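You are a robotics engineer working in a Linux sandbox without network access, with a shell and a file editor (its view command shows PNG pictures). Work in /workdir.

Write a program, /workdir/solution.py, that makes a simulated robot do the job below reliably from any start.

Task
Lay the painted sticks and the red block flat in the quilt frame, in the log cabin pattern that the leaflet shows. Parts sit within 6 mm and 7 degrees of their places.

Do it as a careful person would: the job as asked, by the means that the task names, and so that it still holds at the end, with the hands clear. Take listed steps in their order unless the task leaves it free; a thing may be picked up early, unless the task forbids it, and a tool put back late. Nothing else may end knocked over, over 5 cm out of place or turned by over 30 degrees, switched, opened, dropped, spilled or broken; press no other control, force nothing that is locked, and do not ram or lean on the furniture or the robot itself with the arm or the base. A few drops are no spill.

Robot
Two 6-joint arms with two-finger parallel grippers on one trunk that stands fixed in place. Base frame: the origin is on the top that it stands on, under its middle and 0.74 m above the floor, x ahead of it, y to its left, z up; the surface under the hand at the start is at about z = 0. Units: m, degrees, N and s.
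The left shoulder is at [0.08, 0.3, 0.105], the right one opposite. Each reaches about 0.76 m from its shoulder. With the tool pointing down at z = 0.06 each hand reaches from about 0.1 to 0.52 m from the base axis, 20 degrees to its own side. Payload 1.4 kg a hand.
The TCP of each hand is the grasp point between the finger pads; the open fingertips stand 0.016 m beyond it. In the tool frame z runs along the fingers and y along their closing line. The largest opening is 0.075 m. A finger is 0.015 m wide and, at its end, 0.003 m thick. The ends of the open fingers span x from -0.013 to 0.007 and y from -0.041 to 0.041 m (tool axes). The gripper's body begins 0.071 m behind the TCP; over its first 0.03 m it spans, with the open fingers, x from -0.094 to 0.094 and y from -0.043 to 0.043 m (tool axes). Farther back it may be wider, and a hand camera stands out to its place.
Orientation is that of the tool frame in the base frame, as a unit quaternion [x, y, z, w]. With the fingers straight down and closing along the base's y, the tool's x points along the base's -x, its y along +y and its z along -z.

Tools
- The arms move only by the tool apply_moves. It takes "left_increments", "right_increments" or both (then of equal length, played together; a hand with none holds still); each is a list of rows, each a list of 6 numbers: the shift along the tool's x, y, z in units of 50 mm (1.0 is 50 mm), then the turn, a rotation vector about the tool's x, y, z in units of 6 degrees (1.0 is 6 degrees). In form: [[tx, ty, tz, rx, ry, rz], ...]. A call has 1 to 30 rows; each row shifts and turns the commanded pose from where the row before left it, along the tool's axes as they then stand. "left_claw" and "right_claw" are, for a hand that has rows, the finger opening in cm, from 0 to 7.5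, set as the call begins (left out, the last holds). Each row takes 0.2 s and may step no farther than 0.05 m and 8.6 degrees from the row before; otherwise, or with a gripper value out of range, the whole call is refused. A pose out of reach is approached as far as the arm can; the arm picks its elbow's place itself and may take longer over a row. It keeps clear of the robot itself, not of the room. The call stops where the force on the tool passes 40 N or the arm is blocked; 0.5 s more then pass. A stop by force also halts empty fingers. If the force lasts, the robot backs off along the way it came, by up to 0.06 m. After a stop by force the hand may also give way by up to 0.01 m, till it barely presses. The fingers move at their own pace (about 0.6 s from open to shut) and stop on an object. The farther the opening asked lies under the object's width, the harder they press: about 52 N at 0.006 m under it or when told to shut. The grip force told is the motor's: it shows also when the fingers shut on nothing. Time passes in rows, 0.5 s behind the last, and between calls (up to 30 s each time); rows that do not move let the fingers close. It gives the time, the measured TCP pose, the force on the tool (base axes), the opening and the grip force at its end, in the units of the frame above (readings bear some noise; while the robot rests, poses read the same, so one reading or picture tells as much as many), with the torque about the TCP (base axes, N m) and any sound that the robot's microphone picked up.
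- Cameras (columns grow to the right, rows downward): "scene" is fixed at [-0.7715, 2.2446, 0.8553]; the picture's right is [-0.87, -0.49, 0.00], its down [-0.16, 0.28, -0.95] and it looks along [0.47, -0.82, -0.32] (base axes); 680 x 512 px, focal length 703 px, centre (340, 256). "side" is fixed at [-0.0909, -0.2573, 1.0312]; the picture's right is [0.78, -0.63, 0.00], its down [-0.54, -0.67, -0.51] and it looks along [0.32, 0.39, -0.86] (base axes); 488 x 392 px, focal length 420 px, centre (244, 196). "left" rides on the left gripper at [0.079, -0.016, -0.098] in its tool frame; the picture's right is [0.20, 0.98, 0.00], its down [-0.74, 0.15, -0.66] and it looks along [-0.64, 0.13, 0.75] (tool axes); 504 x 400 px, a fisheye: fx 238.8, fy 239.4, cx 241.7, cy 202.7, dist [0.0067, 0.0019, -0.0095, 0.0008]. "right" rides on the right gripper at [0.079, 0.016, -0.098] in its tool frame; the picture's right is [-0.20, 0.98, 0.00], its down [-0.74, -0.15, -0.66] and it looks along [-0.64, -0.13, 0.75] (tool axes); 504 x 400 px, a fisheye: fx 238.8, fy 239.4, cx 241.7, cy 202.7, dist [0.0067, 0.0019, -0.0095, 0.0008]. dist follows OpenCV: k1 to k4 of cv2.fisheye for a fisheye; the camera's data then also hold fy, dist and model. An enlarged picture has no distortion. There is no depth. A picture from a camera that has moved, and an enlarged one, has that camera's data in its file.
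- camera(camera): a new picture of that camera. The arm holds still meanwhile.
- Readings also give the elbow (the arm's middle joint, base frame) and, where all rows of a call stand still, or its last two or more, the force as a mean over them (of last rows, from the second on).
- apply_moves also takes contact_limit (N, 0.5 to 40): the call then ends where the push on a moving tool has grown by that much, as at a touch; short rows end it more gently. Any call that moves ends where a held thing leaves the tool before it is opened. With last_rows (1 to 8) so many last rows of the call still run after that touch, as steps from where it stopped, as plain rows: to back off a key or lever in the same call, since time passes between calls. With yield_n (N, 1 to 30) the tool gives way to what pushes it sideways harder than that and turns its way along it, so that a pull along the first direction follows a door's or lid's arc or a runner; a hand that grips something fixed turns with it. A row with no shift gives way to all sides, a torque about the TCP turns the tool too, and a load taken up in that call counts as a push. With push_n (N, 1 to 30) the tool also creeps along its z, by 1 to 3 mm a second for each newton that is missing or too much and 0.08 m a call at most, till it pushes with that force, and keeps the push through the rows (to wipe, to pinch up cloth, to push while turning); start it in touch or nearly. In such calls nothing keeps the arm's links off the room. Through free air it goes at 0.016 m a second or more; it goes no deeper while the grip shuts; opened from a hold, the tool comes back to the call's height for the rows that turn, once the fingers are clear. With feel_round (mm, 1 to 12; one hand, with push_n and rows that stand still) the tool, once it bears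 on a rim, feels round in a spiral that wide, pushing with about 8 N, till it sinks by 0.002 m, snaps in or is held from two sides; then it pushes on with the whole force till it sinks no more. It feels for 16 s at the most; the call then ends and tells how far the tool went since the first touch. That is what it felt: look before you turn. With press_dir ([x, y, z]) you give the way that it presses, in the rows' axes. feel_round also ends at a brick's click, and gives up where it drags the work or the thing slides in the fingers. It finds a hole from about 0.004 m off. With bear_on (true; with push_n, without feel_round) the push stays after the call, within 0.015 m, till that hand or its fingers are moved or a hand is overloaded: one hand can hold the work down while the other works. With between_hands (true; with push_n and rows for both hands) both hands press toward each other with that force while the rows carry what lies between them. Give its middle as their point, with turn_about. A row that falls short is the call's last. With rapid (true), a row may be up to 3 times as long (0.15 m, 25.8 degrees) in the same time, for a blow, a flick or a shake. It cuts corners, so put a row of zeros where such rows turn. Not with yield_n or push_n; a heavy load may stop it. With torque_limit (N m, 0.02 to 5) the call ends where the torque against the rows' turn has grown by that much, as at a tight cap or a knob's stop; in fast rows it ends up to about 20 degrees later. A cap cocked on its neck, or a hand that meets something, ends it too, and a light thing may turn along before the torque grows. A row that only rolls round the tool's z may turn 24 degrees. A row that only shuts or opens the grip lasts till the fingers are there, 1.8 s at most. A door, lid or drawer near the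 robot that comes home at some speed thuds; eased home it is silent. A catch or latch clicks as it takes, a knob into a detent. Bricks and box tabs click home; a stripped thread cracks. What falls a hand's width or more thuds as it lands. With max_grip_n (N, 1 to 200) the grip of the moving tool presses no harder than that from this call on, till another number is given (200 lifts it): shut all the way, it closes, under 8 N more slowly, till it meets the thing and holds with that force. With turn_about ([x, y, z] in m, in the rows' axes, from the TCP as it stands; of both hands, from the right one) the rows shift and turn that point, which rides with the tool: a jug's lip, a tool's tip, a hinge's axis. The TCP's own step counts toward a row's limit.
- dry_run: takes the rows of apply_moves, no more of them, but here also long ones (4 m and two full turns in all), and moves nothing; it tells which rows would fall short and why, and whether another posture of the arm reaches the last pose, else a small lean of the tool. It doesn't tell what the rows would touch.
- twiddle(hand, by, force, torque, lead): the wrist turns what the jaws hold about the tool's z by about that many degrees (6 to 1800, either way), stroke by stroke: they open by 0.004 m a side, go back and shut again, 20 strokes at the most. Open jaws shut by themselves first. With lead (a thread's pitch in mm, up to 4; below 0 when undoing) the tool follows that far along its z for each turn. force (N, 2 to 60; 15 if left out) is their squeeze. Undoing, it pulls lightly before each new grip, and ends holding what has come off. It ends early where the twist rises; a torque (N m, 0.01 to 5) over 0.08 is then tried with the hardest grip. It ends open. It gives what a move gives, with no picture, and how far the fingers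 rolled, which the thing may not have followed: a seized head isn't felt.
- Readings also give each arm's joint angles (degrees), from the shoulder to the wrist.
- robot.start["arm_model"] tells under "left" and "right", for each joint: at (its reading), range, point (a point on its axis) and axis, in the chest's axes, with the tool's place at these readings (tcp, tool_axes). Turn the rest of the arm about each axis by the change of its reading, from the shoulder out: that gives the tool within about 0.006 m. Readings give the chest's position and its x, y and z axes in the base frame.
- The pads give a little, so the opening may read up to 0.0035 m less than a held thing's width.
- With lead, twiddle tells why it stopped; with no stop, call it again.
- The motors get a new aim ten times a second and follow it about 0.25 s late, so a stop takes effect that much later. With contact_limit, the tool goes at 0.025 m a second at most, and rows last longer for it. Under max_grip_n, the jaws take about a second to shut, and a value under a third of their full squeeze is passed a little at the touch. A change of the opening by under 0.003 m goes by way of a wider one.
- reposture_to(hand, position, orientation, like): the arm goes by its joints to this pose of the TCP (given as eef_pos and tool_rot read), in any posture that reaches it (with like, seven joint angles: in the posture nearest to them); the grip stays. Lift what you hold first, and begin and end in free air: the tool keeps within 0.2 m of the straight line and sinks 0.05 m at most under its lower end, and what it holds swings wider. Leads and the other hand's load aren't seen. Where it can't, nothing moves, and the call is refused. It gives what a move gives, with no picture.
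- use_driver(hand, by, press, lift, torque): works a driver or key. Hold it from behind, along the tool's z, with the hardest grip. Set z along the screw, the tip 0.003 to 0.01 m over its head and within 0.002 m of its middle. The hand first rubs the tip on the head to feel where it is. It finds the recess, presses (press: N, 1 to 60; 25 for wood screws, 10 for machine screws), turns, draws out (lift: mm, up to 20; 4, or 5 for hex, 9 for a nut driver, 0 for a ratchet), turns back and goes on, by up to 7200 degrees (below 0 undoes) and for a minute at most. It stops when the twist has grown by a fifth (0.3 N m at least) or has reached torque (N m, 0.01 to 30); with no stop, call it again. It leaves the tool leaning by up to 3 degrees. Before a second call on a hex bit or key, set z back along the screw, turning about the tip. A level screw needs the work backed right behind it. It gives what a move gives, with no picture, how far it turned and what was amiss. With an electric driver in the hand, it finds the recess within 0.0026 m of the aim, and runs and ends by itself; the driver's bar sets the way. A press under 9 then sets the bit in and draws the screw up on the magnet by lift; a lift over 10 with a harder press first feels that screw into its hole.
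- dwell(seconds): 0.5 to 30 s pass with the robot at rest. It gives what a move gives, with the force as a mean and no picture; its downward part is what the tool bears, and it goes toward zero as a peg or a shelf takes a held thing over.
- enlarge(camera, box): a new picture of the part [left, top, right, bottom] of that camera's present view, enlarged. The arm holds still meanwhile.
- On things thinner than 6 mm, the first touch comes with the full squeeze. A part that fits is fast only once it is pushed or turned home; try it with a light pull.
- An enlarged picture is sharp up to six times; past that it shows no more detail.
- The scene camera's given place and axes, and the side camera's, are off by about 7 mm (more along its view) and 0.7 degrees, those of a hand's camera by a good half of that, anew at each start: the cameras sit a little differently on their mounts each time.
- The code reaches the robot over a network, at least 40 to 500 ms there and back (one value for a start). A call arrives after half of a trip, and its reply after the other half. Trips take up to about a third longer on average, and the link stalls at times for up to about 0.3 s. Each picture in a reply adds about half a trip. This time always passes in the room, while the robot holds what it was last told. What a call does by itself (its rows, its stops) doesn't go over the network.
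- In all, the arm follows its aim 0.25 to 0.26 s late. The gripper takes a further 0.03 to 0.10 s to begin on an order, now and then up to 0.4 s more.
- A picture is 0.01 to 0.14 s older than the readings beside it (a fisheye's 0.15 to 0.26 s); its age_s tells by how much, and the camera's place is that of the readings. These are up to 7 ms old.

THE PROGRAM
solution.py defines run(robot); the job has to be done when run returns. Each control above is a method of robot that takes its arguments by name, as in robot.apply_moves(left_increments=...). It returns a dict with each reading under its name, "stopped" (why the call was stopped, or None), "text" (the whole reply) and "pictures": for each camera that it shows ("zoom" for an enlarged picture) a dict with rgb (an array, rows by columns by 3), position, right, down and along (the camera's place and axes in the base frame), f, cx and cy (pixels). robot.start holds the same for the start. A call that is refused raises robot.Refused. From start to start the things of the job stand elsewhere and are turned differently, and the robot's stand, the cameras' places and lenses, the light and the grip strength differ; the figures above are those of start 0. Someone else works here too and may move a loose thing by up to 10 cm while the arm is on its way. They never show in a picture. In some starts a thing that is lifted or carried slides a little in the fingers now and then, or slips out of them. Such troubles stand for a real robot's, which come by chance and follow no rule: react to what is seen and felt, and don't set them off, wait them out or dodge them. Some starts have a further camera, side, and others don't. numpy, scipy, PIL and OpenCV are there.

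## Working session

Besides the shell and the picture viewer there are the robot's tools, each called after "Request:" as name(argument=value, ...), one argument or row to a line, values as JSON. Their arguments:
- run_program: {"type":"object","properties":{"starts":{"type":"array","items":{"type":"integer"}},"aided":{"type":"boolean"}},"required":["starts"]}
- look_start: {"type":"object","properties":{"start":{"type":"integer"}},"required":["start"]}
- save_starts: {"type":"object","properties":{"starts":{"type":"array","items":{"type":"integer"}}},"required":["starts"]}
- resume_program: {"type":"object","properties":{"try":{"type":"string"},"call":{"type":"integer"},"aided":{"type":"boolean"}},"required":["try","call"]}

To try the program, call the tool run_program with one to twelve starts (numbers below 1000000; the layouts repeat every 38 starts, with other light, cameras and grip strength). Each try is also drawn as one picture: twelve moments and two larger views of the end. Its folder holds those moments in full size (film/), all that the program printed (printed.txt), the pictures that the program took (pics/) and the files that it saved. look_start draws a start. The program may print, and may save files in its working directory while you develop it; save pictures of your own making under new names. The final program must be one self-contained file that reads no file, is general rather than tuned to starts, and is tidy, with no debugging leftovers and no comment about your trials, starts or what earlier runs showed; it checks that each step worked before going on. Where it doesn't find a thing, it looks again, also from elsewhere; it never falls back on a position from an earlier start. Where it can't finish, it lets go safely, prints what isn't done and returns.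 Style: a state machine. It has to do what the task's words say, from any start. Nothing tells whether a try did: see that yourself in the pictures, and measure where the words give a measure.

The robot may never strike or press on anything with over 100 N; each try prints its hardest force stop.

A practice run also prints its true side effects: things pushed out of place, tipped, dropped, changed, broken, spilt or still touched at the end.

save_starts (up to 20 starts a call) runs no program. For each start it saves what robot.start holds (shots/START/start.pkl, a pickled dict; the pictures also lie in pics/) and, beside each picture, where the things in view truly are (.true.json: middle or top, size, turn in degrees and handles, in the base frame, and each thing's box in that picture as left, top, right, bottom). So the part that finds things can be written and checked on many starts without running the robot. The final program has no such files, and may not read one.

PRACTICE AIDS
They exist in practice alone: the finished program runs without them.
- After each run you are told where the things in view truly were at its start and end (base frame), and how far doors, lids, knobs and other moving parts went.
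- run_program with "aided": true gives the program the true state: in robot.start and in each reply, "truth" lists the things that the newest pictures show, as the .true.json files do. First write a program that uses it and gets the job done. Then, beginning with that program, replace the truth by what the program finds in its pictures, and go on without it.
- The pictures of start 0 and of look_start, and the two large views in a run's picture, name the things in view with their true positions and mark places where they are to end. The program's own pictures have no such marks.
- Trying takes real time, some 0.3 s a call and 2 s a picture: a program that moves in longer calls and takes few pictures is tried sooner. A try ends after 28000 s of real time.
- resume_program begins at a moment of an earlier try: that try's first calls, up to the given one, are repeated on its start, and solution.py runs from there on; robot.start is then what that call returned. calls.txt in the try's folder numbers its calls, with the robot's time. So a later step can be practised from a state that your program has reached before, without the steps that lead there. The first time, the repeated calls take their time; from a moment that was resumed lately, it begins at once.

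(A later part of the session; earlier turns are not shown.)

```bash
cd /workdir; cat src/p90_job.py
```

```text
# --------------------------------------------------------------------------- the job

def likeness_of(postures, posture, scale):
    """How much alike the views from these postures are to that from one of them, from 0 to 1."""
    return np.exp(-(((postures - posture) / (scale * DEG * np.array([40, 40, 50, 40, 25, 70]))) ** 2).sum(1))


class Job:
    """The state machine: each state is a method that gives the next state, or None at the end."""

    ROUNDS_PER_PART = 30
    MOST_TROUBLES = 100

    def __init__(self, robot):
        self.arms = [Arm(robot, hand) for hand in ("left", "right")]
        self.world = World(self.arms)
        self.scout, self.planner = Scout(self.world), Planner(self.world, self.use)
        self.mishaps = Trouble, robot.Refused, ValueError
        self.arm, self.part, self.pick = None, None, None
        self.shots, self.frame_sightings, self.empty_places, self.charted = [], [], [], False
        self.rounds, self.tries, self.pushes, self.troubles, self.inspections = 0, 0, 0, 0, 0

    def run(self, state):
        while state:
            try:
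                state = state()
            except self.mishaps as mishap:
                print(f"{self.part.name if self.part else 'survey'}: {mishap}")
                self.troubles += 1
                state = self.recover if self.troubles < self.MOST_TROUBLES else self.finish

    # ----- moving and looking

    def travel(self, arm, goal, opening=OPEN):
        arm.ready_fingers(opening)
        arm.follow(self.world.route(arm, goal))
        arm.resync()

    def park(self, arm):
        """Fold the arm away, as far to its own side as there is room."""
        if arm.rest is arm.readings and self.shots:
            return
        outward = np.sign(arm.kinematics.base[1])
        goals = np.array([arm.tucked(np.r_[outward * azimuth * DEG, np.zeros(5)]) for azimuth in (60, 40, 20, 0)])
        free = self.world.clearance(arm, goals, OPEN) > 22 * MM
        self.travel(arm, goals[free.argmax() if free.any() else -1], arm.opening)
        arm.rest = arm.readings

    def use(self, arm):
        if self.arm not in (None, arm):
            self.park(self.arm)
        self.arm = arm

    def look(self):
        shot = self.arm.look(self.world.robot_solids(self.arm))
        return shot, shot.picture()

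    def looks_at(self, points, tool, count):
        """Look at these points from good places above a tool pose, a different one each time."""
        arm = self.arm
        postures, strays = self.planner.nearby(arm, tool)
        quality = self.scout.view_quality(arm, postures, points, arm.opening if arm.held else OPEN)
        costs = 12 * (quality == 0).mean(1) - 5 * quality.mean(1) + 0.3 * strays
        for _ in range(count):
            best, = self.planner.ranked(costs, 1)[0]
            costs += 3 * likeness_of(postures, postures[best], 0.35)
            with contextlib.suppress(NoWay):
                self.travel(arm, postures[best])
            yield self.look()

    def tour(self, arm, points, needs, count, decay=0.3):
        """Take pictures from ever new postures, each showing most of what still needs seeing."""
        self.use(arm)
        postures = self.planner.outlooks(arm)
        quality = self.scout.view_quality(arm, postures, points, arm.opening if arm.held else OPEN)
        novelty = np.ones(len(postures))
        for _ in range(count):
            way = np.abs(postures - arm.readings).max(1)
            best = np.argmax(quality @ needs * novelty / (4 + way))
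            novelty *= 1 - likeness_of(postures, postures[best], 1.0)
            with contextlib.suppress(NoWay):
                self.travel(arm, postures[best])
                needs *= decay ** (1.5 * quality[best])
            yield self.look()

    def table_points(self):
        x, y = grid(np.arange(0.02, 0.72, 0.04), np.arange(-1, 1, 0.04))
        points = np.c_[x, y, np.full(len(x), 0.4)]
        return points[self.world.borders(points) > -0.3] * (1, 1, 0)

    def frame_points(self):
        return carry(self.world.frame.pose, self.world.frame.outlines[0].points[::4])

    # ----- states: getting to know the table and the arms

    def begin(self):
        for arm in self.arms:
            arm.anchor()
            self.park(arm)
        return self.survey

    def survey(self):
        """Look round the table, and find the frame roughly."""
        points = self.table_points()
        needs = np.ones(len(points))
        for arm in self.arms:
            self.shots += [shot for shot, _ in self.tour(arm, points, needs, 6)]
        sightings = [each for shot in self.shots if (each := self.scout.sight_frame(shot, shot.picture(), True))]
        if not sightings:
            raise Trouble("the frame is not to be seen")
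        self.scout.place_frame(max(sightings, key=lambda each: each.merit).pose)
        return self.calibrate

    def calibrate(self):
        """See the frame from many postures, and work out each arm's errors from that."""
        points, models = self.frame_points(), [arm.model for arm in self.arms]
        for arm in self.arms[::-1]:
            self.shots += [shot for shot, _ in self.tour(arm, points, np.ones(len(points)), 7, decay=1)]
            arm.model.find_fingertips([shot for shot in self.shots if shot.model is arm.model])
        for rough in (True, False):
            self.frame_sightings = [each for shot in self.shots
                                    if (each := self.scout.sight_frame(shot, shot.picture(), rough))]
            if any(sum(each.shot.model is model for each in self.frame_sightings) < 3 for model in models):
                raise Trouble("the frame shows in too few pictures")
            calibrate(models, self.frame_sightings)
        self.world.frame_home = None
        self.scout.place_frame(self.frame_sightings[-1].pose)
        return self.chart

    def chart(self):
        """Find the leaflet, the trays and the parts, and refine the calibration on the parts."""
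        world, scout = self.world, self.scout
        self.find_furniture()
        points = self.table_points()
        needs = np.ones(len(points))
        for shot in self.shots:
            arm = next(arm for arm in self.arms if arm.model is shot.model)
            needs *= 0.3 ** scout.view_quality(arm, shot.readings[None], points, OPEN)[0]
        for arm in self.arms:
            self.shots += [shot for shot, _ in self.tour(arm, points, needs, 4)]
        self.find_furniture()
        for shot in self.shots:
            for sighting in scout.sight_parts(shot, shot.picture(), world.parts):
                sighting.thing.sightings.append(sighting)
        landmarks = [each for part in world.parts for each in scout.believe(part) if each.range < 0.4]
        calibrate([arm.model for arm in self.arms], self.frame_sightings + landmarks)
        for part in world.parts:
            scout.believe(part)
        scout.place_frame(self.frame_sightings[-1].pose)
        world.trays = find_trays(self.shots)
        self.charted = True
        return self.choose

    def find_furniture(self):
        self.world.leaflet, self.world.trays = find_leaflet(self.shots), find_trays(self.shots)

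    # ----- states: one part after the other

    def choose(self):
        """Decide what the next part in the leaflet's order needs."""
        world = self.world
        if not world.loose():
            return self.inspect
        part = world.loose()[0]
        if part is not self.part:
            self.part, self.rounds, self.pushes, self.empty_places = part, 0, 0, []
            self.planner.whim, self.planner.failures = 0, []
        self.rounds += 1
        if self.rounds > self.ROUNDS_PER_PART:
            return self.finish
        if part.pose is None:
            return self.search
        part.last_place = part.pose[:3, 3]
        if part.askew:
            return self.locate
        return self.check if world.in_lane(part, part.pose) else self.plan

    def plan(self):
        """Find a way to take the part; one that does not lie flat is first put down flat."""
        part, self.pushes = self.part, 0
        self.pick = not part.askew and self.planner.direct_pick(part) or self.planner.relay_pick(part)
        return self.approach if self.pick else self.drag

    def search(self):
        """Look for the part all over the table, first round where it was last."""
        part, points = self.part, self.table_points()
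        needs = 1 + 20 * np.exp(-((points - part.last_place) ** 2).sum(1) / 0.15 ** 2)
        views = []
        for arm in sorted(self.arms, key=lambda arm: arm is not self.arm):
            for view in self.tour(arm, points, needs, 7):
                if part in self.scout.scan(*view):
                    return self.choose
                views.append(view)
        match, pose = self.scout.hunt(part, views, self.empty_places, self.planner.random)
        if match < 0.2:
            self.empty_places = []
            raise Trouble("it is not to be seen")
        part.pose = pose
        return self.locate

    def locate(self):
        """Look at the part's place from several sides, to see how it lies there, flat or not."""
        part, world, scout = self.part, self.world, self.scout
        place, part.pose, part.sightings, part.askew = part.pose[:3, 3], None, [], False
        points = place + box_corners(np.array([0.05, 0.05, 0.01]))
        views = list(self.tour(self.planner.over(shift(*place), None)[0], points, np.ones(len(points)), 5, decay=1))
        if np.linalg.norm(place - world.frame.pose[:3, 3]) < 0.2:
            any(scout.track_frame(*view) for view in views)
        match, pose = scout.hunt(part, views, [], self.planner.random)
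        if match < 0.5:
            self.empty_places.append(place)
            raise Trouble("it is not where it was thought")
        ups = carry(pose, box_corners(part.half))[1::2, 2] - world.floor(pose[:3, 3]) - SECTION
        part.askew = np.abs(ups).max() > 5 * MM
        part.pose = pose if part.askew else flat_pose(*pose[:2, 3], yaw_of(pose), pose[2, 3] - ups.mean())
        return self.judge

    def confirm(self, tool):
        """Look at the part from above a tool pose; tells whether it lies about where it was thought."""
        part, was = self.part, self.part.pose
        corners = carry(was, box_corners(part.half + 8 * MM))
        if not any(part in self.scout.scan(shot, picture) or self.scout.track_part(shot, picture, part, was)
                   for shot, picture in self.looks_at(np.vstack([corners, carry(was, spine(part, 4))]), tool, 2)):
            self.scout.doubt(part)
            return False
        part.pose = part.pose @ turn(2, wrap(yaw_of(inv(was) @ part.pose), part.period) - yaw_of(inv(was) @ part.pose))
        return np.abs(carry(part.pose, spine(part)) - carry(was, spine(part))).max() < 12 * MM

    def approach(self):
        """Make sure of where the part lies, and that the fingers have room beside it."""
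        part, pick = self.part, self.pick
        self.use(pick.arm)
        if not part.askew and not self.confirm(part.pose @ pick.grasp):
            return self.choose
        (cost,), (pick.opening,) = self.planner.pick_costs(pick.arm, part, (part.pose @ pick.grasp)[None])
        return self.grasp if cost < 16 else self.choose

    def grasp(self):
        """Come down on the part, shut the fingers and lift it."""
        arm, part = self.arm, self.part
        goal = part.pose @ self.pick.grasp
        self.travel(arm, arm.raised(arm.model.readings_for(goal), HOVER), self.pick.opening)
        arm.settle(shift(z=15 * MM) @ goal)
        if arm.settle(goal, 3 * MM, 0.04)[2] > 4 * MM:
            raise Trouble("the fingers came down on something")
        arm.set_fingers(SHUT)
        if not -4 * MM < arm.opening - 2 * part.half[1] < 0.5 * MM * (self.planner.whim - 0.5):
            raise Trouble(f"the fingers shut to {arm.opening / MM:.0f} mm, which is not its width")
        arm.held, arm.hold = part, squared(part, inv(arm.tool) @ part.pose)
        part.sightings, part.askew, self.tries = [], False, 0
        arm.follow(arm.raised(arm.readings, HOVER + 6 * MM + 0.2 * np.linalg.norm(arm.hold[:3, 3])), speed=0.06)
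        self.scout.track_hold(arm, self.look()[1])
        return self.bring if self.pick.direct else self.put_down

    def put_down(self):
        """Lay the held part on a free spot, or else where it came from, to take it anew from there."""
        arm, part = self.arm, self.part
        spot = self.planner.spot(arm, part, inv(arm.hold))
        spot = part.pose if spot is None else spot
        self.travel(arm, arm.model.readings_for(shift(z=HOVER) @ spot @ inv(arm.hold)))
        self.scout.track_hold(arm, self.look()[1])
        if arm.go(shift(z=0.5 * MM) @ spot @ inv(arm.hold))[2] > (4 + 2 * self.tries) * MM:
            raise Trouble("it came down on something")
        self.let_go()
        part.pose = flat_pose(*part.pose[:2, 3], yaw_of(part.pose), spot[2, 3])
        return self.choose

    def let_go(self):
        arm = self.arm
        part, arm.held = arm.held, None
        part.pose = arm.tool @ arm.hold
        arm.set_fingers(2 * part.half[1] + RELEASE)
        arm.go(shift(z=HOVER) @ arm.tool)

    def bring(self):
        """Carry the part over the frame, and see where that stands now."""
        arm, part = self.arm, self.part
        way = self.planner.way_in(arm, part, inv(arm.hold))
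        if way is None:
            return self.put_down
        tool = way.stages(self.world.frame.pose)[1] @ inv(arm.hold)
        for shot, picture in self.looks_at(self.frame_points(), tool, 2):
            self.scout.track_hold(arm, picture)
            if self.scout.track_frame(shot, picture):
                return self.insert
        return self.find_frame

    def find_frame(self):
        """Look for the frame round its last place."""
        x, y = grid(*[np.linspace(-0.2, 0.2, 9)] * 2)
        points = carry(self.world.frame.pose, np.c_[x, y, 0 * x])
        for shot, picture in self.tour(self.arm, points, np.ones(len(points)), 5, decay=0.7):
            if self.scout.track_frame(shot, picture):
                return self.bring if self.arm.held else self.choose
        raise Trouble("the frame is not to be seen")

    def insert(self):
        """Work the part in between its neighbours, and let it go when it is down."""
        arm, part, world, scout = self.arm, self.part, self.world, self.scout
        way = self.planner.way_in(arm, part, inv(arm.hold))
        if way is None:
            return self.put_down
        hover = way.stages(world.frame.pose)[0] @ inv(arm.hold)
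        self.travel(arm, arm.model.readings_for(hover))
        shot, picture = self.look()
        scout.track_hold(arm, picture)
        if not scout.track_frame(shot, picture):
            raise Trouble("the frame does not show below it")
        frame = world.frame.pose
        tools = way.stages(frame) @ inv(arm.hold)
        if np.linalg.norm(tools[0, :3, 3] - hover[:3, 3]) > 12 * MM:
            return self.bring
        goal = way.heights(frame, tools[1] @ arm.hold)[0]
        arm.settle(shift(z=way.ledges[0] + 4 * MM - goal) @ tools[1])
        arm.settle(tools[1], 3 * MM, 0.02)
        if way.heights(frame, arm.tool @ arm.hold)[0] > (goal + 2 * way.ledges[0]) / 3:
            raise Trouble("its first end did not dip in")
        # Stay pressed to the wall while the other end dips, then ease off, or friction holds the part up.
        lead = (frame @ part.slot)[:3, :2] * way.lead
        reach = np.abs(way.lead) * 4.5 * MM
        arm.go(shift(*lead @ reach) @ tools[2], speed=0.012)
        wall = reach + lead.T @ arm.go(shift(*lead @ reach) @ tools[3], speed=0.012)
        arm.go(shift(*lead @ (wall - 0.5 * MM)) @ tools[4], speed=0.015)
        if self.hang(way) > 3 * MM:
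            # Rub it round under pressure, so that it drops in if it has caught on an edge.
            angles, pressed = np.linspace(0, 4 * np.pi, 17), shift(z=-4 * MM) @ tools[4]
            strays = 4.5 * MM * np.c_[np.cos(angles), np.sin(angles)] @ lead.T
            arm.go([*shift(*strays.T) @ pressed, pressed], speed=0.015)
            if self.hang(way) > 1 * MM:
                raise Trouble("it did not go down")
            arm.go(tools[4])
        self.let_go()
        part.pose, self.pushes = frame @ part.slot @ shift(y=way.gap), 0
        return self.check

    def hang(self, way):
        """How far an end of the held part is above where it may be let go."""
        arm = self.arm
        self.scout.track_hold(arm, self.look()[1])
        return way.heights(self.world.frame.pose, arm.tool @ arm.hold).max() - max(way.release_height, 0)

    def check(self):
        """See how the part lies in the frame."""
        part, world, scout = self.part, self.world, self.scout
        expected = inv(world.frame.pose) @ part.pose
        points = np.vstack([carry(part.pose, box_corners(part.half + 8 * MM)), self.frame_points()[::4]])
        arm, tool = self.planner.over(part.pose, self.arm)
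        self.use(arm)
        framed = False
        for shot, picture in self.looks_at(points, tool, 3):
            if scout.track_frame(shot, picture):
                framed = True
                if scout.track_part(shot, picture, part, world.frame.pose @ expected) or part in scout.scan(shot, picture):
                    part.sightings = []
                    return self.judge
        return self.locate if framed else self.find_frame

    def judge(self):
        """Decide whether the part that has just been seen is home, or what will get it there."""
        part, world = self.part, self.world
        _, gap, height, roll, pitch, yaw = world.offset(part, part.pose)
        if not world.in_lane(part, part.pose) or self.pushes > 4:
            return self.plan
        if height + abs(pitch) * part.half[0] + abs(roll) * part.half[1] > 4 * MM:
            return self.press if self.pushes < 2 else self.plan
        if part.is_block and not self.pushes:
            return self.press
        if gap + abs(yaw) * part.half[0] > (2 + self.pushes) * MM and not part.is_block:
            return self.push
        world.set_laid(world.laid + [part])
        return self.choose

    def press(self):
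        """Press the part down with the shut fingers, where it stands highest, and feel whether it goes."""
        part = self.part
        self.pushes += 1
        uphill = np.clip(part.pose[2, :3] / 0.1, -1, 1) * (part.half - part.half[2]) + (0, 0, part.half[2])
        top = carry(part.pose, uphill[None])[0]
        tips = flat_pose(*top[:2], yaw_of(part.pose), FRAME_FLOOR + SECTION + 4 * MM)
        lift = shift(z=HOVER + max(top[2] - tips[2, 3], 0))
        arm, (start, end) = self.planner.shove(part, lift @ tips, tips, np.arange(4) * np.pi / 2)
        self.travel(arm, arm.model.readings_for(start), SHUT)
        part.askew = arm.go(shift(z=-10 * MM) @ end, speed=0.02)[2] > 6 * MM
        arm.go(start)
        if part.askew:
            raise Trouble("it does not go down")
        part.pose = flat_pose(*part.pose[:2, 3], yaw_of(part.pose), part.slot[2, 3])
        return self.check

    def push(self):
        """Push the stick sideways against its wall with the shut fingers."""
        part, world = self.part, self.world
        self.pushes += 1
        slot, gap = world.frame.pose @ part.slot, world.offset(part, part.pose)[1]
        touch = part.half[1] + 4.2 * MM
        arm, (start, end) = self.planner.shove(part, slot @ shift(y=touch + gap + 5 * MM), slot @ shift(y=touch),
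                                               (0, np.pi), DEG * np.array([-15, 0, 15]))
        self.travel(arm, arm.model.readings_for(shift(z=HOVER) @ start), SHUT)
        if arm.settle(start, 3 * MM, 0.05)[2] > 4.5 * MM:
            raise Trouble("the fingers came down on something")
        outward = -slot[:3, 1]
        arm.go(shift(*(3.5 * MM * outward)) @ end, speed=0.015)
        back = shift(*(-3 * MM * outward)) @ end
        arm.go([back, shift(z=HOVER) @ back])
        part.pose = slot
        return self.check

    def drag(self):
        """Draw a part that no hand can grasp where it lies to a place where one can."""
        part, was = self.part, self.part.pose
        arm, tools = self.planner.tug(part)
        if not part.askew and not self.confirm(tools[0]):
            return self.choose
        tools = shift(*(part.pose - was)[:2, 3]) @ tools
        self.travel(arm, arm.raised(arm.model.readings_for(tools[0]), HOVER + 6 * MM), SHUT)
        arm.go(tools[0], speed=0.03)
        arm.go(tools[1:], speed=0.04)
        arm.follow(arm.raised(arm.readings, HOVER + 6 * MM), speed=0.06)
        start, end = carry(tools[[0, -1]], [(0, 0, TIP)])[:, 0]
        part.pose, part.sightings = shift(*(end - start)) @ part.pose, []
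        part.last_place = part.pose[:3, 3]
        if not part.askew:
            self.confirm(tools[-1])
        return self.choose

    # ----- states: troubles and the end

    def recover(self):
        """Lift the hand clear, and go on from what it then holds."""
        arm, part = self.arm, self.part
        self.planner.whim += 1
        if arm:
            self.planner.failures.append((arm, arm.tool))
            if arm.held and arm.opening < 2 * part.half[1] - 6 * MM:
                arm.held, part.askew, part.pose = None, True, shift(*(arm.tool @ arm.hold)[:2, 3], SECTION)
            if 6 * MM < arm.opening < 50 * MM:
                arm.ready_fingers(arm.opening + 4 * MM)
            if arm.tool[2, 3] < 0.06:
                arm.follow(arm.raised(arm.readings, HOVER), speed=0.06)
            arm.anchor()
        if not self.charted:
            return self.survey
        if arm.held:
            self.rounds, self.tries = self.rounds + 1, self.tries + 1
            self.scout.track_hold(arm, self.look()[1])
            if self.rounds > self.ROUNDS_PER_PART:
                return self.finish
            return self.bring if self.tries % 3 else self.put_down
        if part and self.planner.whim % 3 == 0:
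            part.askew = True
        return self.choose

    def inspect(self):
        """Look the whole quilt over, and take up again any part that does not show in its slot."""
        world, points = self.world, self.frame_points()
        arm, _ = self.planner.over(world.frame.pose, self.arm)
        shown = np.zeros((len(world.parts), 1), bool)
        for shot, picture in self.tour(arm, points, np.ones(len(points)), 5, decay=0.7):
            if self.scout.track_frame(shot, picture):
                shown = shown | self.scout.paint_in_slots(picture)
            if (home := shown.mean(1) > 0.7).all():
                return self.finish
        self.inspections += 1
        for part in itertools.compress(world.parts, ~home):
            part.pose, self.part = world.frame.pose @ part.slot, None
        world.set_laid(list(itertools.compress(world.parts, home)))
        return self.choose if self.inspections < 3 else self.finish

    def finish(self):
        """Put down what is still held, clear the hands away and tell what is left undone."""
        for step in (self.put_down, self.put_down, self.let_go):
            with contextlib.suppress(*self.mishaps):
                if self.arm and self.arm.held:
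                    step()
            self.tries += 2
        for arm in self.arms:
            with contextlib.suppress(*self.mishaps):
                self.park(arm)
        left = [part.name for part in self.world.loose()]
        print("Not laid: " + ", ".join(left) if left else "All parts lie in the frame.")


def run(robot):
    job = Job(robot)
    job.run(job.begin)
```

```bash
cd /workdir; cat src/p00_head.py src/p10_geometry.py src/p20_kinematics.py src/p30_things.py src/p60_arm.py
```

```text
"""Lay the painted sticks and the red block in the quilt frame, in the log cabin pattern."""

import contextlib
import itertools
from dataclasses import dataclass, field

import cv2
import numpy as np
from scipy.spatial.transform import Rotation

# --------------------------------------------------------------------------- geometry

MM = 1e-3
DEG = np.pi / 180


def turn(axis, angle):
    """Rotation(s) about a coordinate axis as 4 x 4 poses."""
    angle = np.asarray(angle, float)
    out = np.tile(np.eye(4), angle.shape + (1, 1))
    i, j = (axis + 1) % 3, (axis + 2) % 3
    out[..., i, i] = out[..., j, j] = np.cos(angle)
    out[..., j, i] = np.sin(angle)
    out[..., i, j] = -np.sin(angle)
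    return out


def shift(x=0.0, y=0.0, z=0.0):
    """Translation(s) as 4 x 4 poses."""
    offset = np.stack(np.broadcast_arrays(x, y, z), -1)
    out = np.tile(np.eye(4), offset.shape[:-1] + (1, 1))
    out[..., :3, 3] = offset
    return out


def make_pose(position, rotation):
    u, _, vt = np.linalg.svd(rotation)
    out = shift(*position)
    out[:3, :3] = u @ vt
    return out


def flat_pose(x, y, yaw, z=0.0):
    return shift(x, y, z) @ turn(2, yaw)


def yaw_of(pose):
    return np.arctan2(pose[..., 1, 0], pose[..., 0, 0])


def wrap(angle, period=2 * np.pi):
    return (angle + period / 2) % period - period / 2


def inv(pose):
    out = np.zeros_like(pose)
    out[..., :3, :3] = np.swapaxes(pose[..., :3, :3], -1, -2)
    out[..., :3, 3:] = -out[..., :3, :3] @ pose[..., :3, 3:]
    out[..., 3, 3] = 1.0
    return out


def from_vector(vector):
    """Pose(s) of a shift and a rotation vector."""
    vector = np.array(vector, float)
    out = shift(*np.moveaxis(vector[..., :3], -1, 0))
    rotation = Rotation.from_rotvec(vector[..., 3:].reshape(-1, 3)).as_matrix()
    out[..., :3, :3] = rotation.reshape(out[..., :3, :3].shape)
    return out


def to_vector(pose):
    """Shift and rotation vector of a pose or of a stack of poses."""
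    rotation = Rotation.from_matrix(pose[..., :3, :3].reshape(-1, 3, 3)).as_rotvec()
    return np.concatenate([pose[..., :3, 3], rotation.reshape(pose.shape[:-2] + (3,))], -1)


def carry(pose, points):
    """Points (n x 3) under a pose or a stack of poses."""
    return np.asarray(points) @ np.swapaxes(pose[..., :3, :3], -1, -2) + pose[..., None, :3, 3]


def between(start, end, share):
    """The pose that lies a share of the straight way from start to end."""
    return start @ from_vector(share * to_vector(inv(start) @ end))


def grid(*axes):
    """All combinations of the values, one array for each axis."""
    return [values.ravel() for values in np.meshgrid(*axes, indexing="ij")]


def box_corners(half):
    return np.stack(grid(*[(-1, 1)] * 3), -1) * half


DOWN = turn(1, np.pi)


# --------------------------------------------------------------------------- arm model

class Kinematics:
    """Closed-form model of one arm: azimuth, three pitch joints, sideways tilt and roll."""

    JOINTS = [0, 1, 3, 4, 5, 6]

    def __init__(self, start, hand):
        model = start["arm_model"][hand]
        chest = np.array(start["chest position"])
        points = np.array(model["point"])[self.JOINTS] + chest
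        axes = np.array(model["axis"])[self.JOINTS]
        tool = make_pose(model["tcp"] + chest, np.array(model["tool_axes"]).T)
        wrist = points[4] + axes[4] * (axes[4] @ (points[5] - points[4]))
        self.base = points[0, :2]
        self.shoulder = np.linalg.norm(points[1, :2] - self.base), points[1, 2]
        self.links = np.linalg.norm(np.diff([*points[1:4], wrist], axis=0), axis=1)
        self.tcp = tool[:3, :3].T @ (tool[:3, 3] - wrist)
        q = self.inverse(tool)
        self.sign = np.sign((self.axes(q) * axes).sum(1))
        self.zero = q - self.sign * np.array(model["at"])[self.JOINTS] * DEG
        ranges = np.array(model["range"])[self.JOINTS] * DEG
        self.low, self.high = (np.sort(self.zero[:, None] + self.sign[:, None] * ranges) + (6 * DEG, -6 * DEG)).T
        self.low[2] = 12 * DEG

    def frames(self, q):
        """Poses at the shoulder, the elbow, the forearm's end, the wrist and the TCP."""
        q = np.moveaxis(q, -1, 0)
        shoulder = (shift(*self.base) @ turn(2, q[0])
                    @ shift(self.shoulder[0], 0, self.shoulder[1]) @ turn(1, q[1]))
        elbow = shoulder @ shift(z=self.links[0]) @ turn(1, q[2])
        forearm = elbow @ shift(z=self.links[1]) @ turn(1, q[3])
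        wrist = forearm @ shift(z=self.links[2]) @ turn(0, q[4])
        return shoulder, elbow, forearm, wrist, wrist @ turn(2, q[5]) @ shift(*self.tcp)

    def forward(self, q):
        return self.frames(q)[-1]

    def axes(self, q):
        shoulder, _, _, wrist, _ = self.frames(q)
        return np.array([(0, 0, 1)] + [shoulder[:3, 1]] * 3 + [wrist[:3, 0], wrist[:3, 2]])

    def inverse(self, pose):
        """Joint angles with the elbow up; NaN where the pose is out of reach."""
        wrist = pose[..., :3, 3] - pose[..., :3, :3] @ self.tcp
        x, y = wrist[..., 0] - self.base[0], wrist[..., 1] - self.base[1]
        azimuth = np.arctan2(y, x)
        local = turn(2, -azimuth) @ pose
        pitch = np.arctan2(local[..., 0, 2], local[..., 2, 2]) % (2 * np.pi)
        tilt = np.arcsin(np.clip(-local[..., 1, 2], -1, 1))
        roll = np.arctan2(local[..., 1, 0], local[..., 1, 1])
        upper, lower, last = self.links
        out = np.hypot(x, y) - self.shoulder[0] - last * np.sin(pitch)
        up = wrist[..., 2] - self.shoulder[1] - last * np.cos(pitch)
        cosine = (out ** 2 + up ** 2 - upper ** 2 - lower ** 2) / (2 * upper * lower)
        elbow = np.arccos(np.where(np.abs(cosine) <= 1, cosine, np.nan))
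        lift = np.arctan2(out, up) - np.arctan2(lower * np.sin(elbow), upper + lower * cosine)
        return np.stack([azimuth, lift, elbow, pitch - lift - elbow, tilt, roll], -1)

    def room(self, q):
        """The least angle left of the joints' working ranges; negative where there is no solution."""
        return np.nan_to_num(np.minimum(q - self.low, self.high - q).min(-1), nan=-1.0)

    def load(self, q):
        """Rough torque of the arm's own weight about each joint."""
        shoulder, elbow, forearm, wrist, tool = (f[..., :3, :] for f in self.frames(q))
        hand = tool[..., 3] - 0.11 * tool[..., 2] - 0.04 * tool[..., 0]
        masses = [(1.4, (shoulder[..., 3] + elbow[..., 3]) / 2),
                  (1.2, (elbow[..., 3] + forearm[..., 3]) / 2), (0.45, wrist[..., 3]), (1.0, hand)]
        torques = np.zeros(q.shape)
        for k, (frame, axis) in enumerate([(shoulder, 1), (elbow, 1), (forearm, 1), (wrist, 0)]):
            lever = sum(mass * (centre - frame[..., 3]) for mass, centre in masses[k:])
            torques[..., k + 1] = 9.81 * (lever[..., 0] * frame[..., 1, axis]
                                          - lever[..., 1] * frame[..., 0, axis])
        return torques

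    def read(self, reply, hand):
        """Joint angles of a reply, sharpened with its finer TCP position."""
        q = self.zero + self.sign * np.array(reply[f"{hand}_joint angles"])[self.JOINTS] * DEG
        places = self.forward(q + np.vstack([np.zeros(6), 1e-5 * np.eye(6)]))[:, :3, 3]
        slope = (places[1:] - places[0]).T / 1e-5
        miss = np.array(reply[f"{hand}_eef_pos"]) - places[0]
        return q + slope.T @ np.linalg.solve(slope @ slope.T + 0.02 * np.eye(3), miss)


# --------------------------------------------------------------------------- things

# Colours of upward faces, as multiples of the table's grey.
PAINTS = {
    "red": (1.07, 0.23, 0.30), "yellow": (1.42, 1.23, 0.55), "teal": (0.30, 0.95, 1.06),
    "pink": (1.45, 1.06, 1.14), "purple": (0.56, 0.43, 0.75), "beige": (1.25, 1.08, 0.84),
    "blue": (0.58, 0.72, 1.01), "white": (1.40, 1.41, 1.49), "black": (0.25, 0.25, 0.26),
    "brown": (0.86, 0.65, 0.50), "green": (0.84, 0.95, 0.84), "grey": (0.92, 0.92, 0.92),
}
DARK_PAINTS = ("black",)
MODULE, SECTION, ROUNDING = 18 * MM, 17.6 * MM, 1.5 * MM
FRAME_OUTER, FRAME_INNER = 106.5 * MM, 90.45 * MM
FRAME_FLOOR, FRAME_TOP = 11.2 * MM, 20 * MM
TRAY_FLOOR, TRAY_TOP, TRAY_RIM = 5 * MM, 14 * MM, 5 * MM
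LEAFLET_SLANT = turn(1, -62 * DEG)


class Outline:
    """The edge of a painted rectangle that faces up, as points with outward normals.

    Its edges may be rounded, and with a depth it stands for the silhouette of the box beneath it.
    """

    def __init__(self, half_x, half_y, z, paint, rounding=0.0, depth=0.0, place=np.eye(4)):
        self.half, self.z, self.paint = np.array([half_x, half_y]), z, paint
        self.rounding, self.depth, self.centred = rounding, depth, not place[:3, 3].any()
        points, normals, sides = [], [], []
        for side, (out, along) in enumerate([(half_x, half_y), (half_y, half_x)] * 2):
            steps = np.linspace(-1, 1, int(np.clip(along / (2 * MM), 6, 36))) * (along - 3.2 * MM)
            facing = place @ turn(2, side * np.pi / 2)
            points.append(carry(facing, np.stack(np.broadcast_arrays(out, steps, z), -1)))
            normals += [facing[:3, 0]] * len(steps)
            sides += [side] * len(steps)
        self.points, self.normals, self.sides = np.vstack(points), np.array(normals), np.array(sides)

    def seen_from(self, eye):
        """Where the edge shows from an eye (or a stack of them) in the thing's axes."""
        ray = eye[..., None, :] - self.points
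        angle = np.pi / 2 + np.arctan2((ray * self.normals).sum(-1), ray[..., 2])[..., None]
        angle = np.clip(angle, 0, np.pi if self.depth else 50 * DEG)
        down = self.rounding * (1 - np.cos(angle)) + (self.depth - 2 * self.rounding) * (angle > np.pi / 2)
        return self.points - self.normals * self.rounding * (1 - np.sin(angle)) - down * (0, 0, 1)


@dataclass(eq=False)
class Thing:
    """Something on the table: its outlines, its solid boxes (pose, half sizes) and its pose."""

    name: str
    outlines: list
    boxes: list
    period: float = np.pi
    rest: float = 0.0
    pose: np.ndarray = None

    def solids(self, pose=None):
        pose = self.pose if pose is None else pose
        return [] if pose is None else [(pose @ place, half) for place, half in self.boxes]

    def covers(self, points, pose=None):
        """Which points lie within its extent, seen from above."""
        pose = self.pose if pose is None else pose
        extent = np.max([np.abs(carry(place, box_corners(half))).max(0) for place, half in self.boxes], 0)
        return (np.abs((points - pose[:3, 3]) @ pose[:3, :3]) < extent)[..., :2].all(-1)


def rim_boxes(half_x, half_y, width, height):
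    return [(turn(2, side * np.pi / 2) @ shift(out - width / 2, 0, height / 2),
             np.array([width / 2, along, height / 2]))
            for side, (out, along) in enumerate([(half_x, half_y), (half_y, half_x)] * 2)]


def make_frame(laid=()):
    """The frame, with the parts that lie in their slots as further outlines and boxes."""
    outlines = [Outline(FRAME_OUTER, FRAME_OUTER, FRAME_TOP, "brown")]
    if len(laid) < 4:
        outlines.append(Outline(*[FRAME_INNER - 0.3 * MM] * 2, FRAME_FLOOR + 1 * MM, "beige"))
    outlines += [Outline(*part.half, part.paint, ROUNDING, place=part.slot) for part in laid[-6:]]
    boxes = rim_boxes(FRAME_OUTER, FRAME_OUTER, FRAME_OUTER - FRAME_INNER, FRAME_TOP)
    boxes += [(part.slot, part.half) for part in laid]
    return Thing("quilt frame", outlines, boxes, 2 * np.pi if laid else np.pi / 2)


def make_tray(pose, half):
    return Thing("tray", [], rim_boxes(*half, TRAY_RIM, TRAY_TOP), pose=pose)


def make_leaflet(pose):
    """The leaflet with the room behind it that its stand takes, and a margin."""
    board = LEAFLET_SLANT @ shift(0.15, 0, -0.085), np.array([0.16, 0.217, 0.09])
    return Thing("leaflet", [], [board], pose=pose)


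class Part(Thing):
    """A stick or the block. Its slot is its pose in the frame, with y towards the middle."""

    def __init__(self, name, paint, length, width, slot):
        self.paint, self.slot, self.is_block = paint, slot, length == width
        self.half = np.array([length, width, SECTION]) / 2
        self.sightings, self.last_place, self.askew = [], np.full(3, np.inf), False
        outline = Outline(*self.half, paint, ROUNDING, SECTION if paint in DARK_PAINTS else 0.0)
        super().__init__(name, [outline], [(np.eye(4), self.half)],
                         period=np.pi / 2 if self.is_block else np.pi, rest=SECTION / 2)


def make_parts():
    """The leaflet's parts in its order: ring by ring from the outside, the block last."""
    parts, level = [], FRAME_FLOOR + SECTION / 2
    rings = [("black", "white"), ("blue", "beige"), ("purple", "pink"), ("teal", "yellow")]
    for ring, (dark, light) in enumerate(rings):
        longest = (9 - 2 * ring) * MODULE + SECTION
        wall = FRAME_INNER - ring * SECTION
        sides = [("long", dark, 0, 0.0), ("short", dark, 1, -0.5),
                 ("long", light, 1, -0.5), ("short", light, 2, 0.0)]
        for side, (size, paint, shorter, along) in enumerate(sides):
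            slot = turn(2, -(side + 1) * np.pi / 2) @ shift(along * MODULE, SECTION / 2 - wall, level)
            parts.append(Part(f"{size} {paint} stick", paint, longest - shorter * MODULE, SECTION, slot))
    return parts + [Part("red block", "red", MODULE + SECTION, MODULE + SECTION, shift(z=level))]


# --------------------------------------------------------------------------- arm control

OPEN, SHUT = 75 * MM, 0.0
TIP = 16 * MM


class Trouble(Exception):
    """A step did not go as planned."""


class NoWay(Trouble):
    """An arm could not get to where it was sent, but touched nothing."""


def subdivide(corners, count):
    """The polyline through the corners, with this many steps to each leg."""
    steps = np.linspace(0, len(corners) - 1, (len(corners) - 1) * count + 1)
    return np.stack([np.interp(steps, np.arange(len(corners)), column) for column in corners.T], -1)


class Arm:
    """One arm: where it is, what it holds, and how it is moved."""

    # How far friction keeps each joint behind its command, going down and going up; and more for each N m.
    LAG = DEG * np.array([(-0.27, -0.28, -0.61, -0.44, -0.45, -0.39), (0.24, 0.3, 0.47, 0.4, 0.45, 0.37)])
    LOAD_LAG = DEG * np.outer((-0.07, 0.047), np.eye(6)[1])
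    ROW_UNITS = np.r_[[50 * MM] * 3, [6 * DEG] * 3]

    def __init__(self, robot, hand):
        self.robot, self.hand = robot, hand
        self.model = ArmModel(robot.start, hand)
        self.kinematics = self.model.kinematics
        self.trend = np.zeros(6)
        self.held = self.hold = None
        self.note(robot.start)
        self.aim = self.rest = self.readings

    @property
    def tool(self):
        return self.model.tool(self.readings, self.trend)

    def note(self, reply):
        self.readings = self.kinematics.read(reply, self.hand)
        self.opening = reply[f"{self.hand}_finger_gap"]

    def lag(self, readings):
        return self.LAG + self.LOAD_LAG * np.abs(self.kinematics.load(readings))

    def anchor(self):
        """Make the commanded pose the one that the arm has now."""
        self.aim = self.readings
        pose = self.kinematics.forward(self.aim)
        with contextlib.suppress(self.robot.Refused):
            self.note(self.robot.reposture_to(hand=self.hand, position=pose[:3, 3].tolist(),
                                              orientation=Rotation.from_matrix(pose[:3, :3]).as_quat().tolist()))

    def resync(self):
        """In free air, anchor the arm if it rests farther from its aim than friction accounts for."""
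        lead = self.aim - self.readings
        if np.abs(lead - np.clip(lead, *self.lag(self.readings))).max() > 0.9 * DEG:
            self.anchor()

    def steps(self, path):
        poses = self.kinematics.forward(path)
        return to_vector(inv(poses[:-1]) @ poses[1:])

    def rows(self, aims):
        return {f"{self.hand}_increments": (self.steps(np.vstack([self.aim, aims])) / self.ROW_UNITS).tolist()}

    def send(self, aims, opening=None):
        claw = {} if opening is None else {f"{self.hand}_claw": 100 * float(opening)}
        reply = self.robot.apply_moves(**self.rows(aims), **claw)
        self.note(reply)
        self.aim = self.readings if reply["stopped"] else aims[-1]
        if reply["stopped"]:
            raise Trouble(f"the {self.hand} arm was stopped: {reply['stopped']}")
        if self.held and self.opening < 2 * self.held.half[1] - 6 * MM:
            raise Trouble("it is no longer in the fingers")
        if "out of reach" in reply["text"] and np.abs(self.aim - self.readings).max() > 2 * DEG:
            self.anchor()
            raise NoWay(f"the {self.hand} arm fell short of its mark")

    def follow(self, waypoints, speed=0.17):
        """Go through these joint readings, easing in and out and leading each joint by its lag."""
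        path = subdivide(np.vstack([self.readings, waypoints]), 16)
        if not np.isfinite(path).all():
            raise NoWay(f"a pose is out of the {self.hand} arm's reach")
        steps = self.steps(path)
        effort = np.max([np.linalg.norm(steps[:, :3], axis=1) / (0.2 * speed),
                         np.linalg.norm(steps[:, 3:], axis=1) / (5.4 * DEG),
                         np.abs(np.diff(path, axis=0)).max(1) / (8 * DEG)], 0)
        count = int(effort.sum()) + 4
        pace = np.minimum(np.minimum(np.arange(1, count + 1) / 2, np.arange(count - 0.5, 0, -1) / 3), 1)
        marks = effort.sum() * np.r_[0, np.cumsum(pace) / pace.sum(), 1]
        path = np.stack([np.interp(marks, np.r_[0, np.cumsum(effort)], column) for column in path.T], -1)
        (down, up), pull, aims = self.lag(path[-1]), np.zeros(6), []
        for change, readings in zip(np.diff(path, axis=0), path[1:]):
            pull = np.clip(pull + change / (0.6 * DEG), -1, 1)
            self.trend = np.clip(self.trend + change / (0.15 * DEG), -1, 1)
            aims.append(readings + np.where(pull > 0, up, -down) * pull)
        for first in range(0, len(aims), 30):
            self.send(np.array(aims[first:first + 30]))

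    def go(self, poses, speed=0.05):
        """Take the tool through these poses; gives what it misses the last by, in base axes."""
        poses = np.reshape(poses, (-1, 4, 4))
        self.follow(self.model.readings_for(poses), speed=speed)
        return self.tool[:3, 3] - poses[-1, :3, 3]

    def settle(self, pose, within=1.8 * MM, speed=0.1):
        """Bring the tool to a pose, with further goes if the first is not exact; gives the last miss."""
        for _ in range(3):
            miss = self.go(pose, speed=speed)
            if np.linalg.norm(miss) < within:
                break
        return miss

    def set_fingers(self, opening):
        self.send(np.tile(self.aim, (2, 1)), opening)

    def ready_fingers(self, opening):
        """Bring empty fingers to about this opening."""
        if not self.held and abs(self.opening - opening) > 2 * MM:
            self.set_fingers(opening)

    def allows(self, waypoints):
        """Whether the robot's own guard against touching itself lets the arm go this way."""
        path = subdivide(np.vstack([self.aim, waypoints]), 30 // len(waypoints))
        return "would fall short" not in self.robot.dry_run(**self.rows(path[1:]))["text"]

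    def look(self, screens):
        rgb = self.robot.camera(camera=self.hand)["pictures"][self.hand]["rgb"]
        return Shot(self.model, rgb, self.readings, self.trend, self.opening, screens + self.link_solids(self.readings)[:1])

    def raised(self, readings, height):
        """The same posture, swung up at the shoulder by about this height."""
        reach = np.linalg.norm(self.kinematics.forward(readings)[..., :2, 3] - self.kinematics.base, axis=-1)
        return readings - np.multiply.outer(height / np.maximum(reach, 0.2), np.eye(6)[1])

    def tucked(self, readings):
        """A posture with the same azimuth and roll that holds the hand high and near the base."""
        pose = shift(*self.kinematics.base) @ shift(0.26, 0, 0.13) @ turn(1, -8 * DEG) @ DOWN
        return np.r_[readings[0], self.kinematics.inverse(pose)[1:5], readings[5]]

    def stand_solids(self, guarded):
        """The base's plate and column; the robot's guard keeps the hands out of a taller box than the plate."""
        place = self.model.stand(self.model.errors) @ shift(*self.kinematics.base)
        return [(place, MM * np.array(half)) for half in [(42, 106, 60) if guarded else (36, 100, 6), (36, 38, 140)]]

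    def link_solids(self, readings):
        """Boxes round the upper arm, the forearm, the wrist and the hand."""
        frames = self.kinematics.frames(readings)
        links = [(frame @ shift(z=length / 2), np.array([0.04, 0.045, length / 2 + 0.04]))
                 for frame, length in zip(frames, self.kinematics.links)]
        return links + [(frames[-1] @ shift(z=-0.09), np.array([0.1, 0.05, 0.11]))]
```

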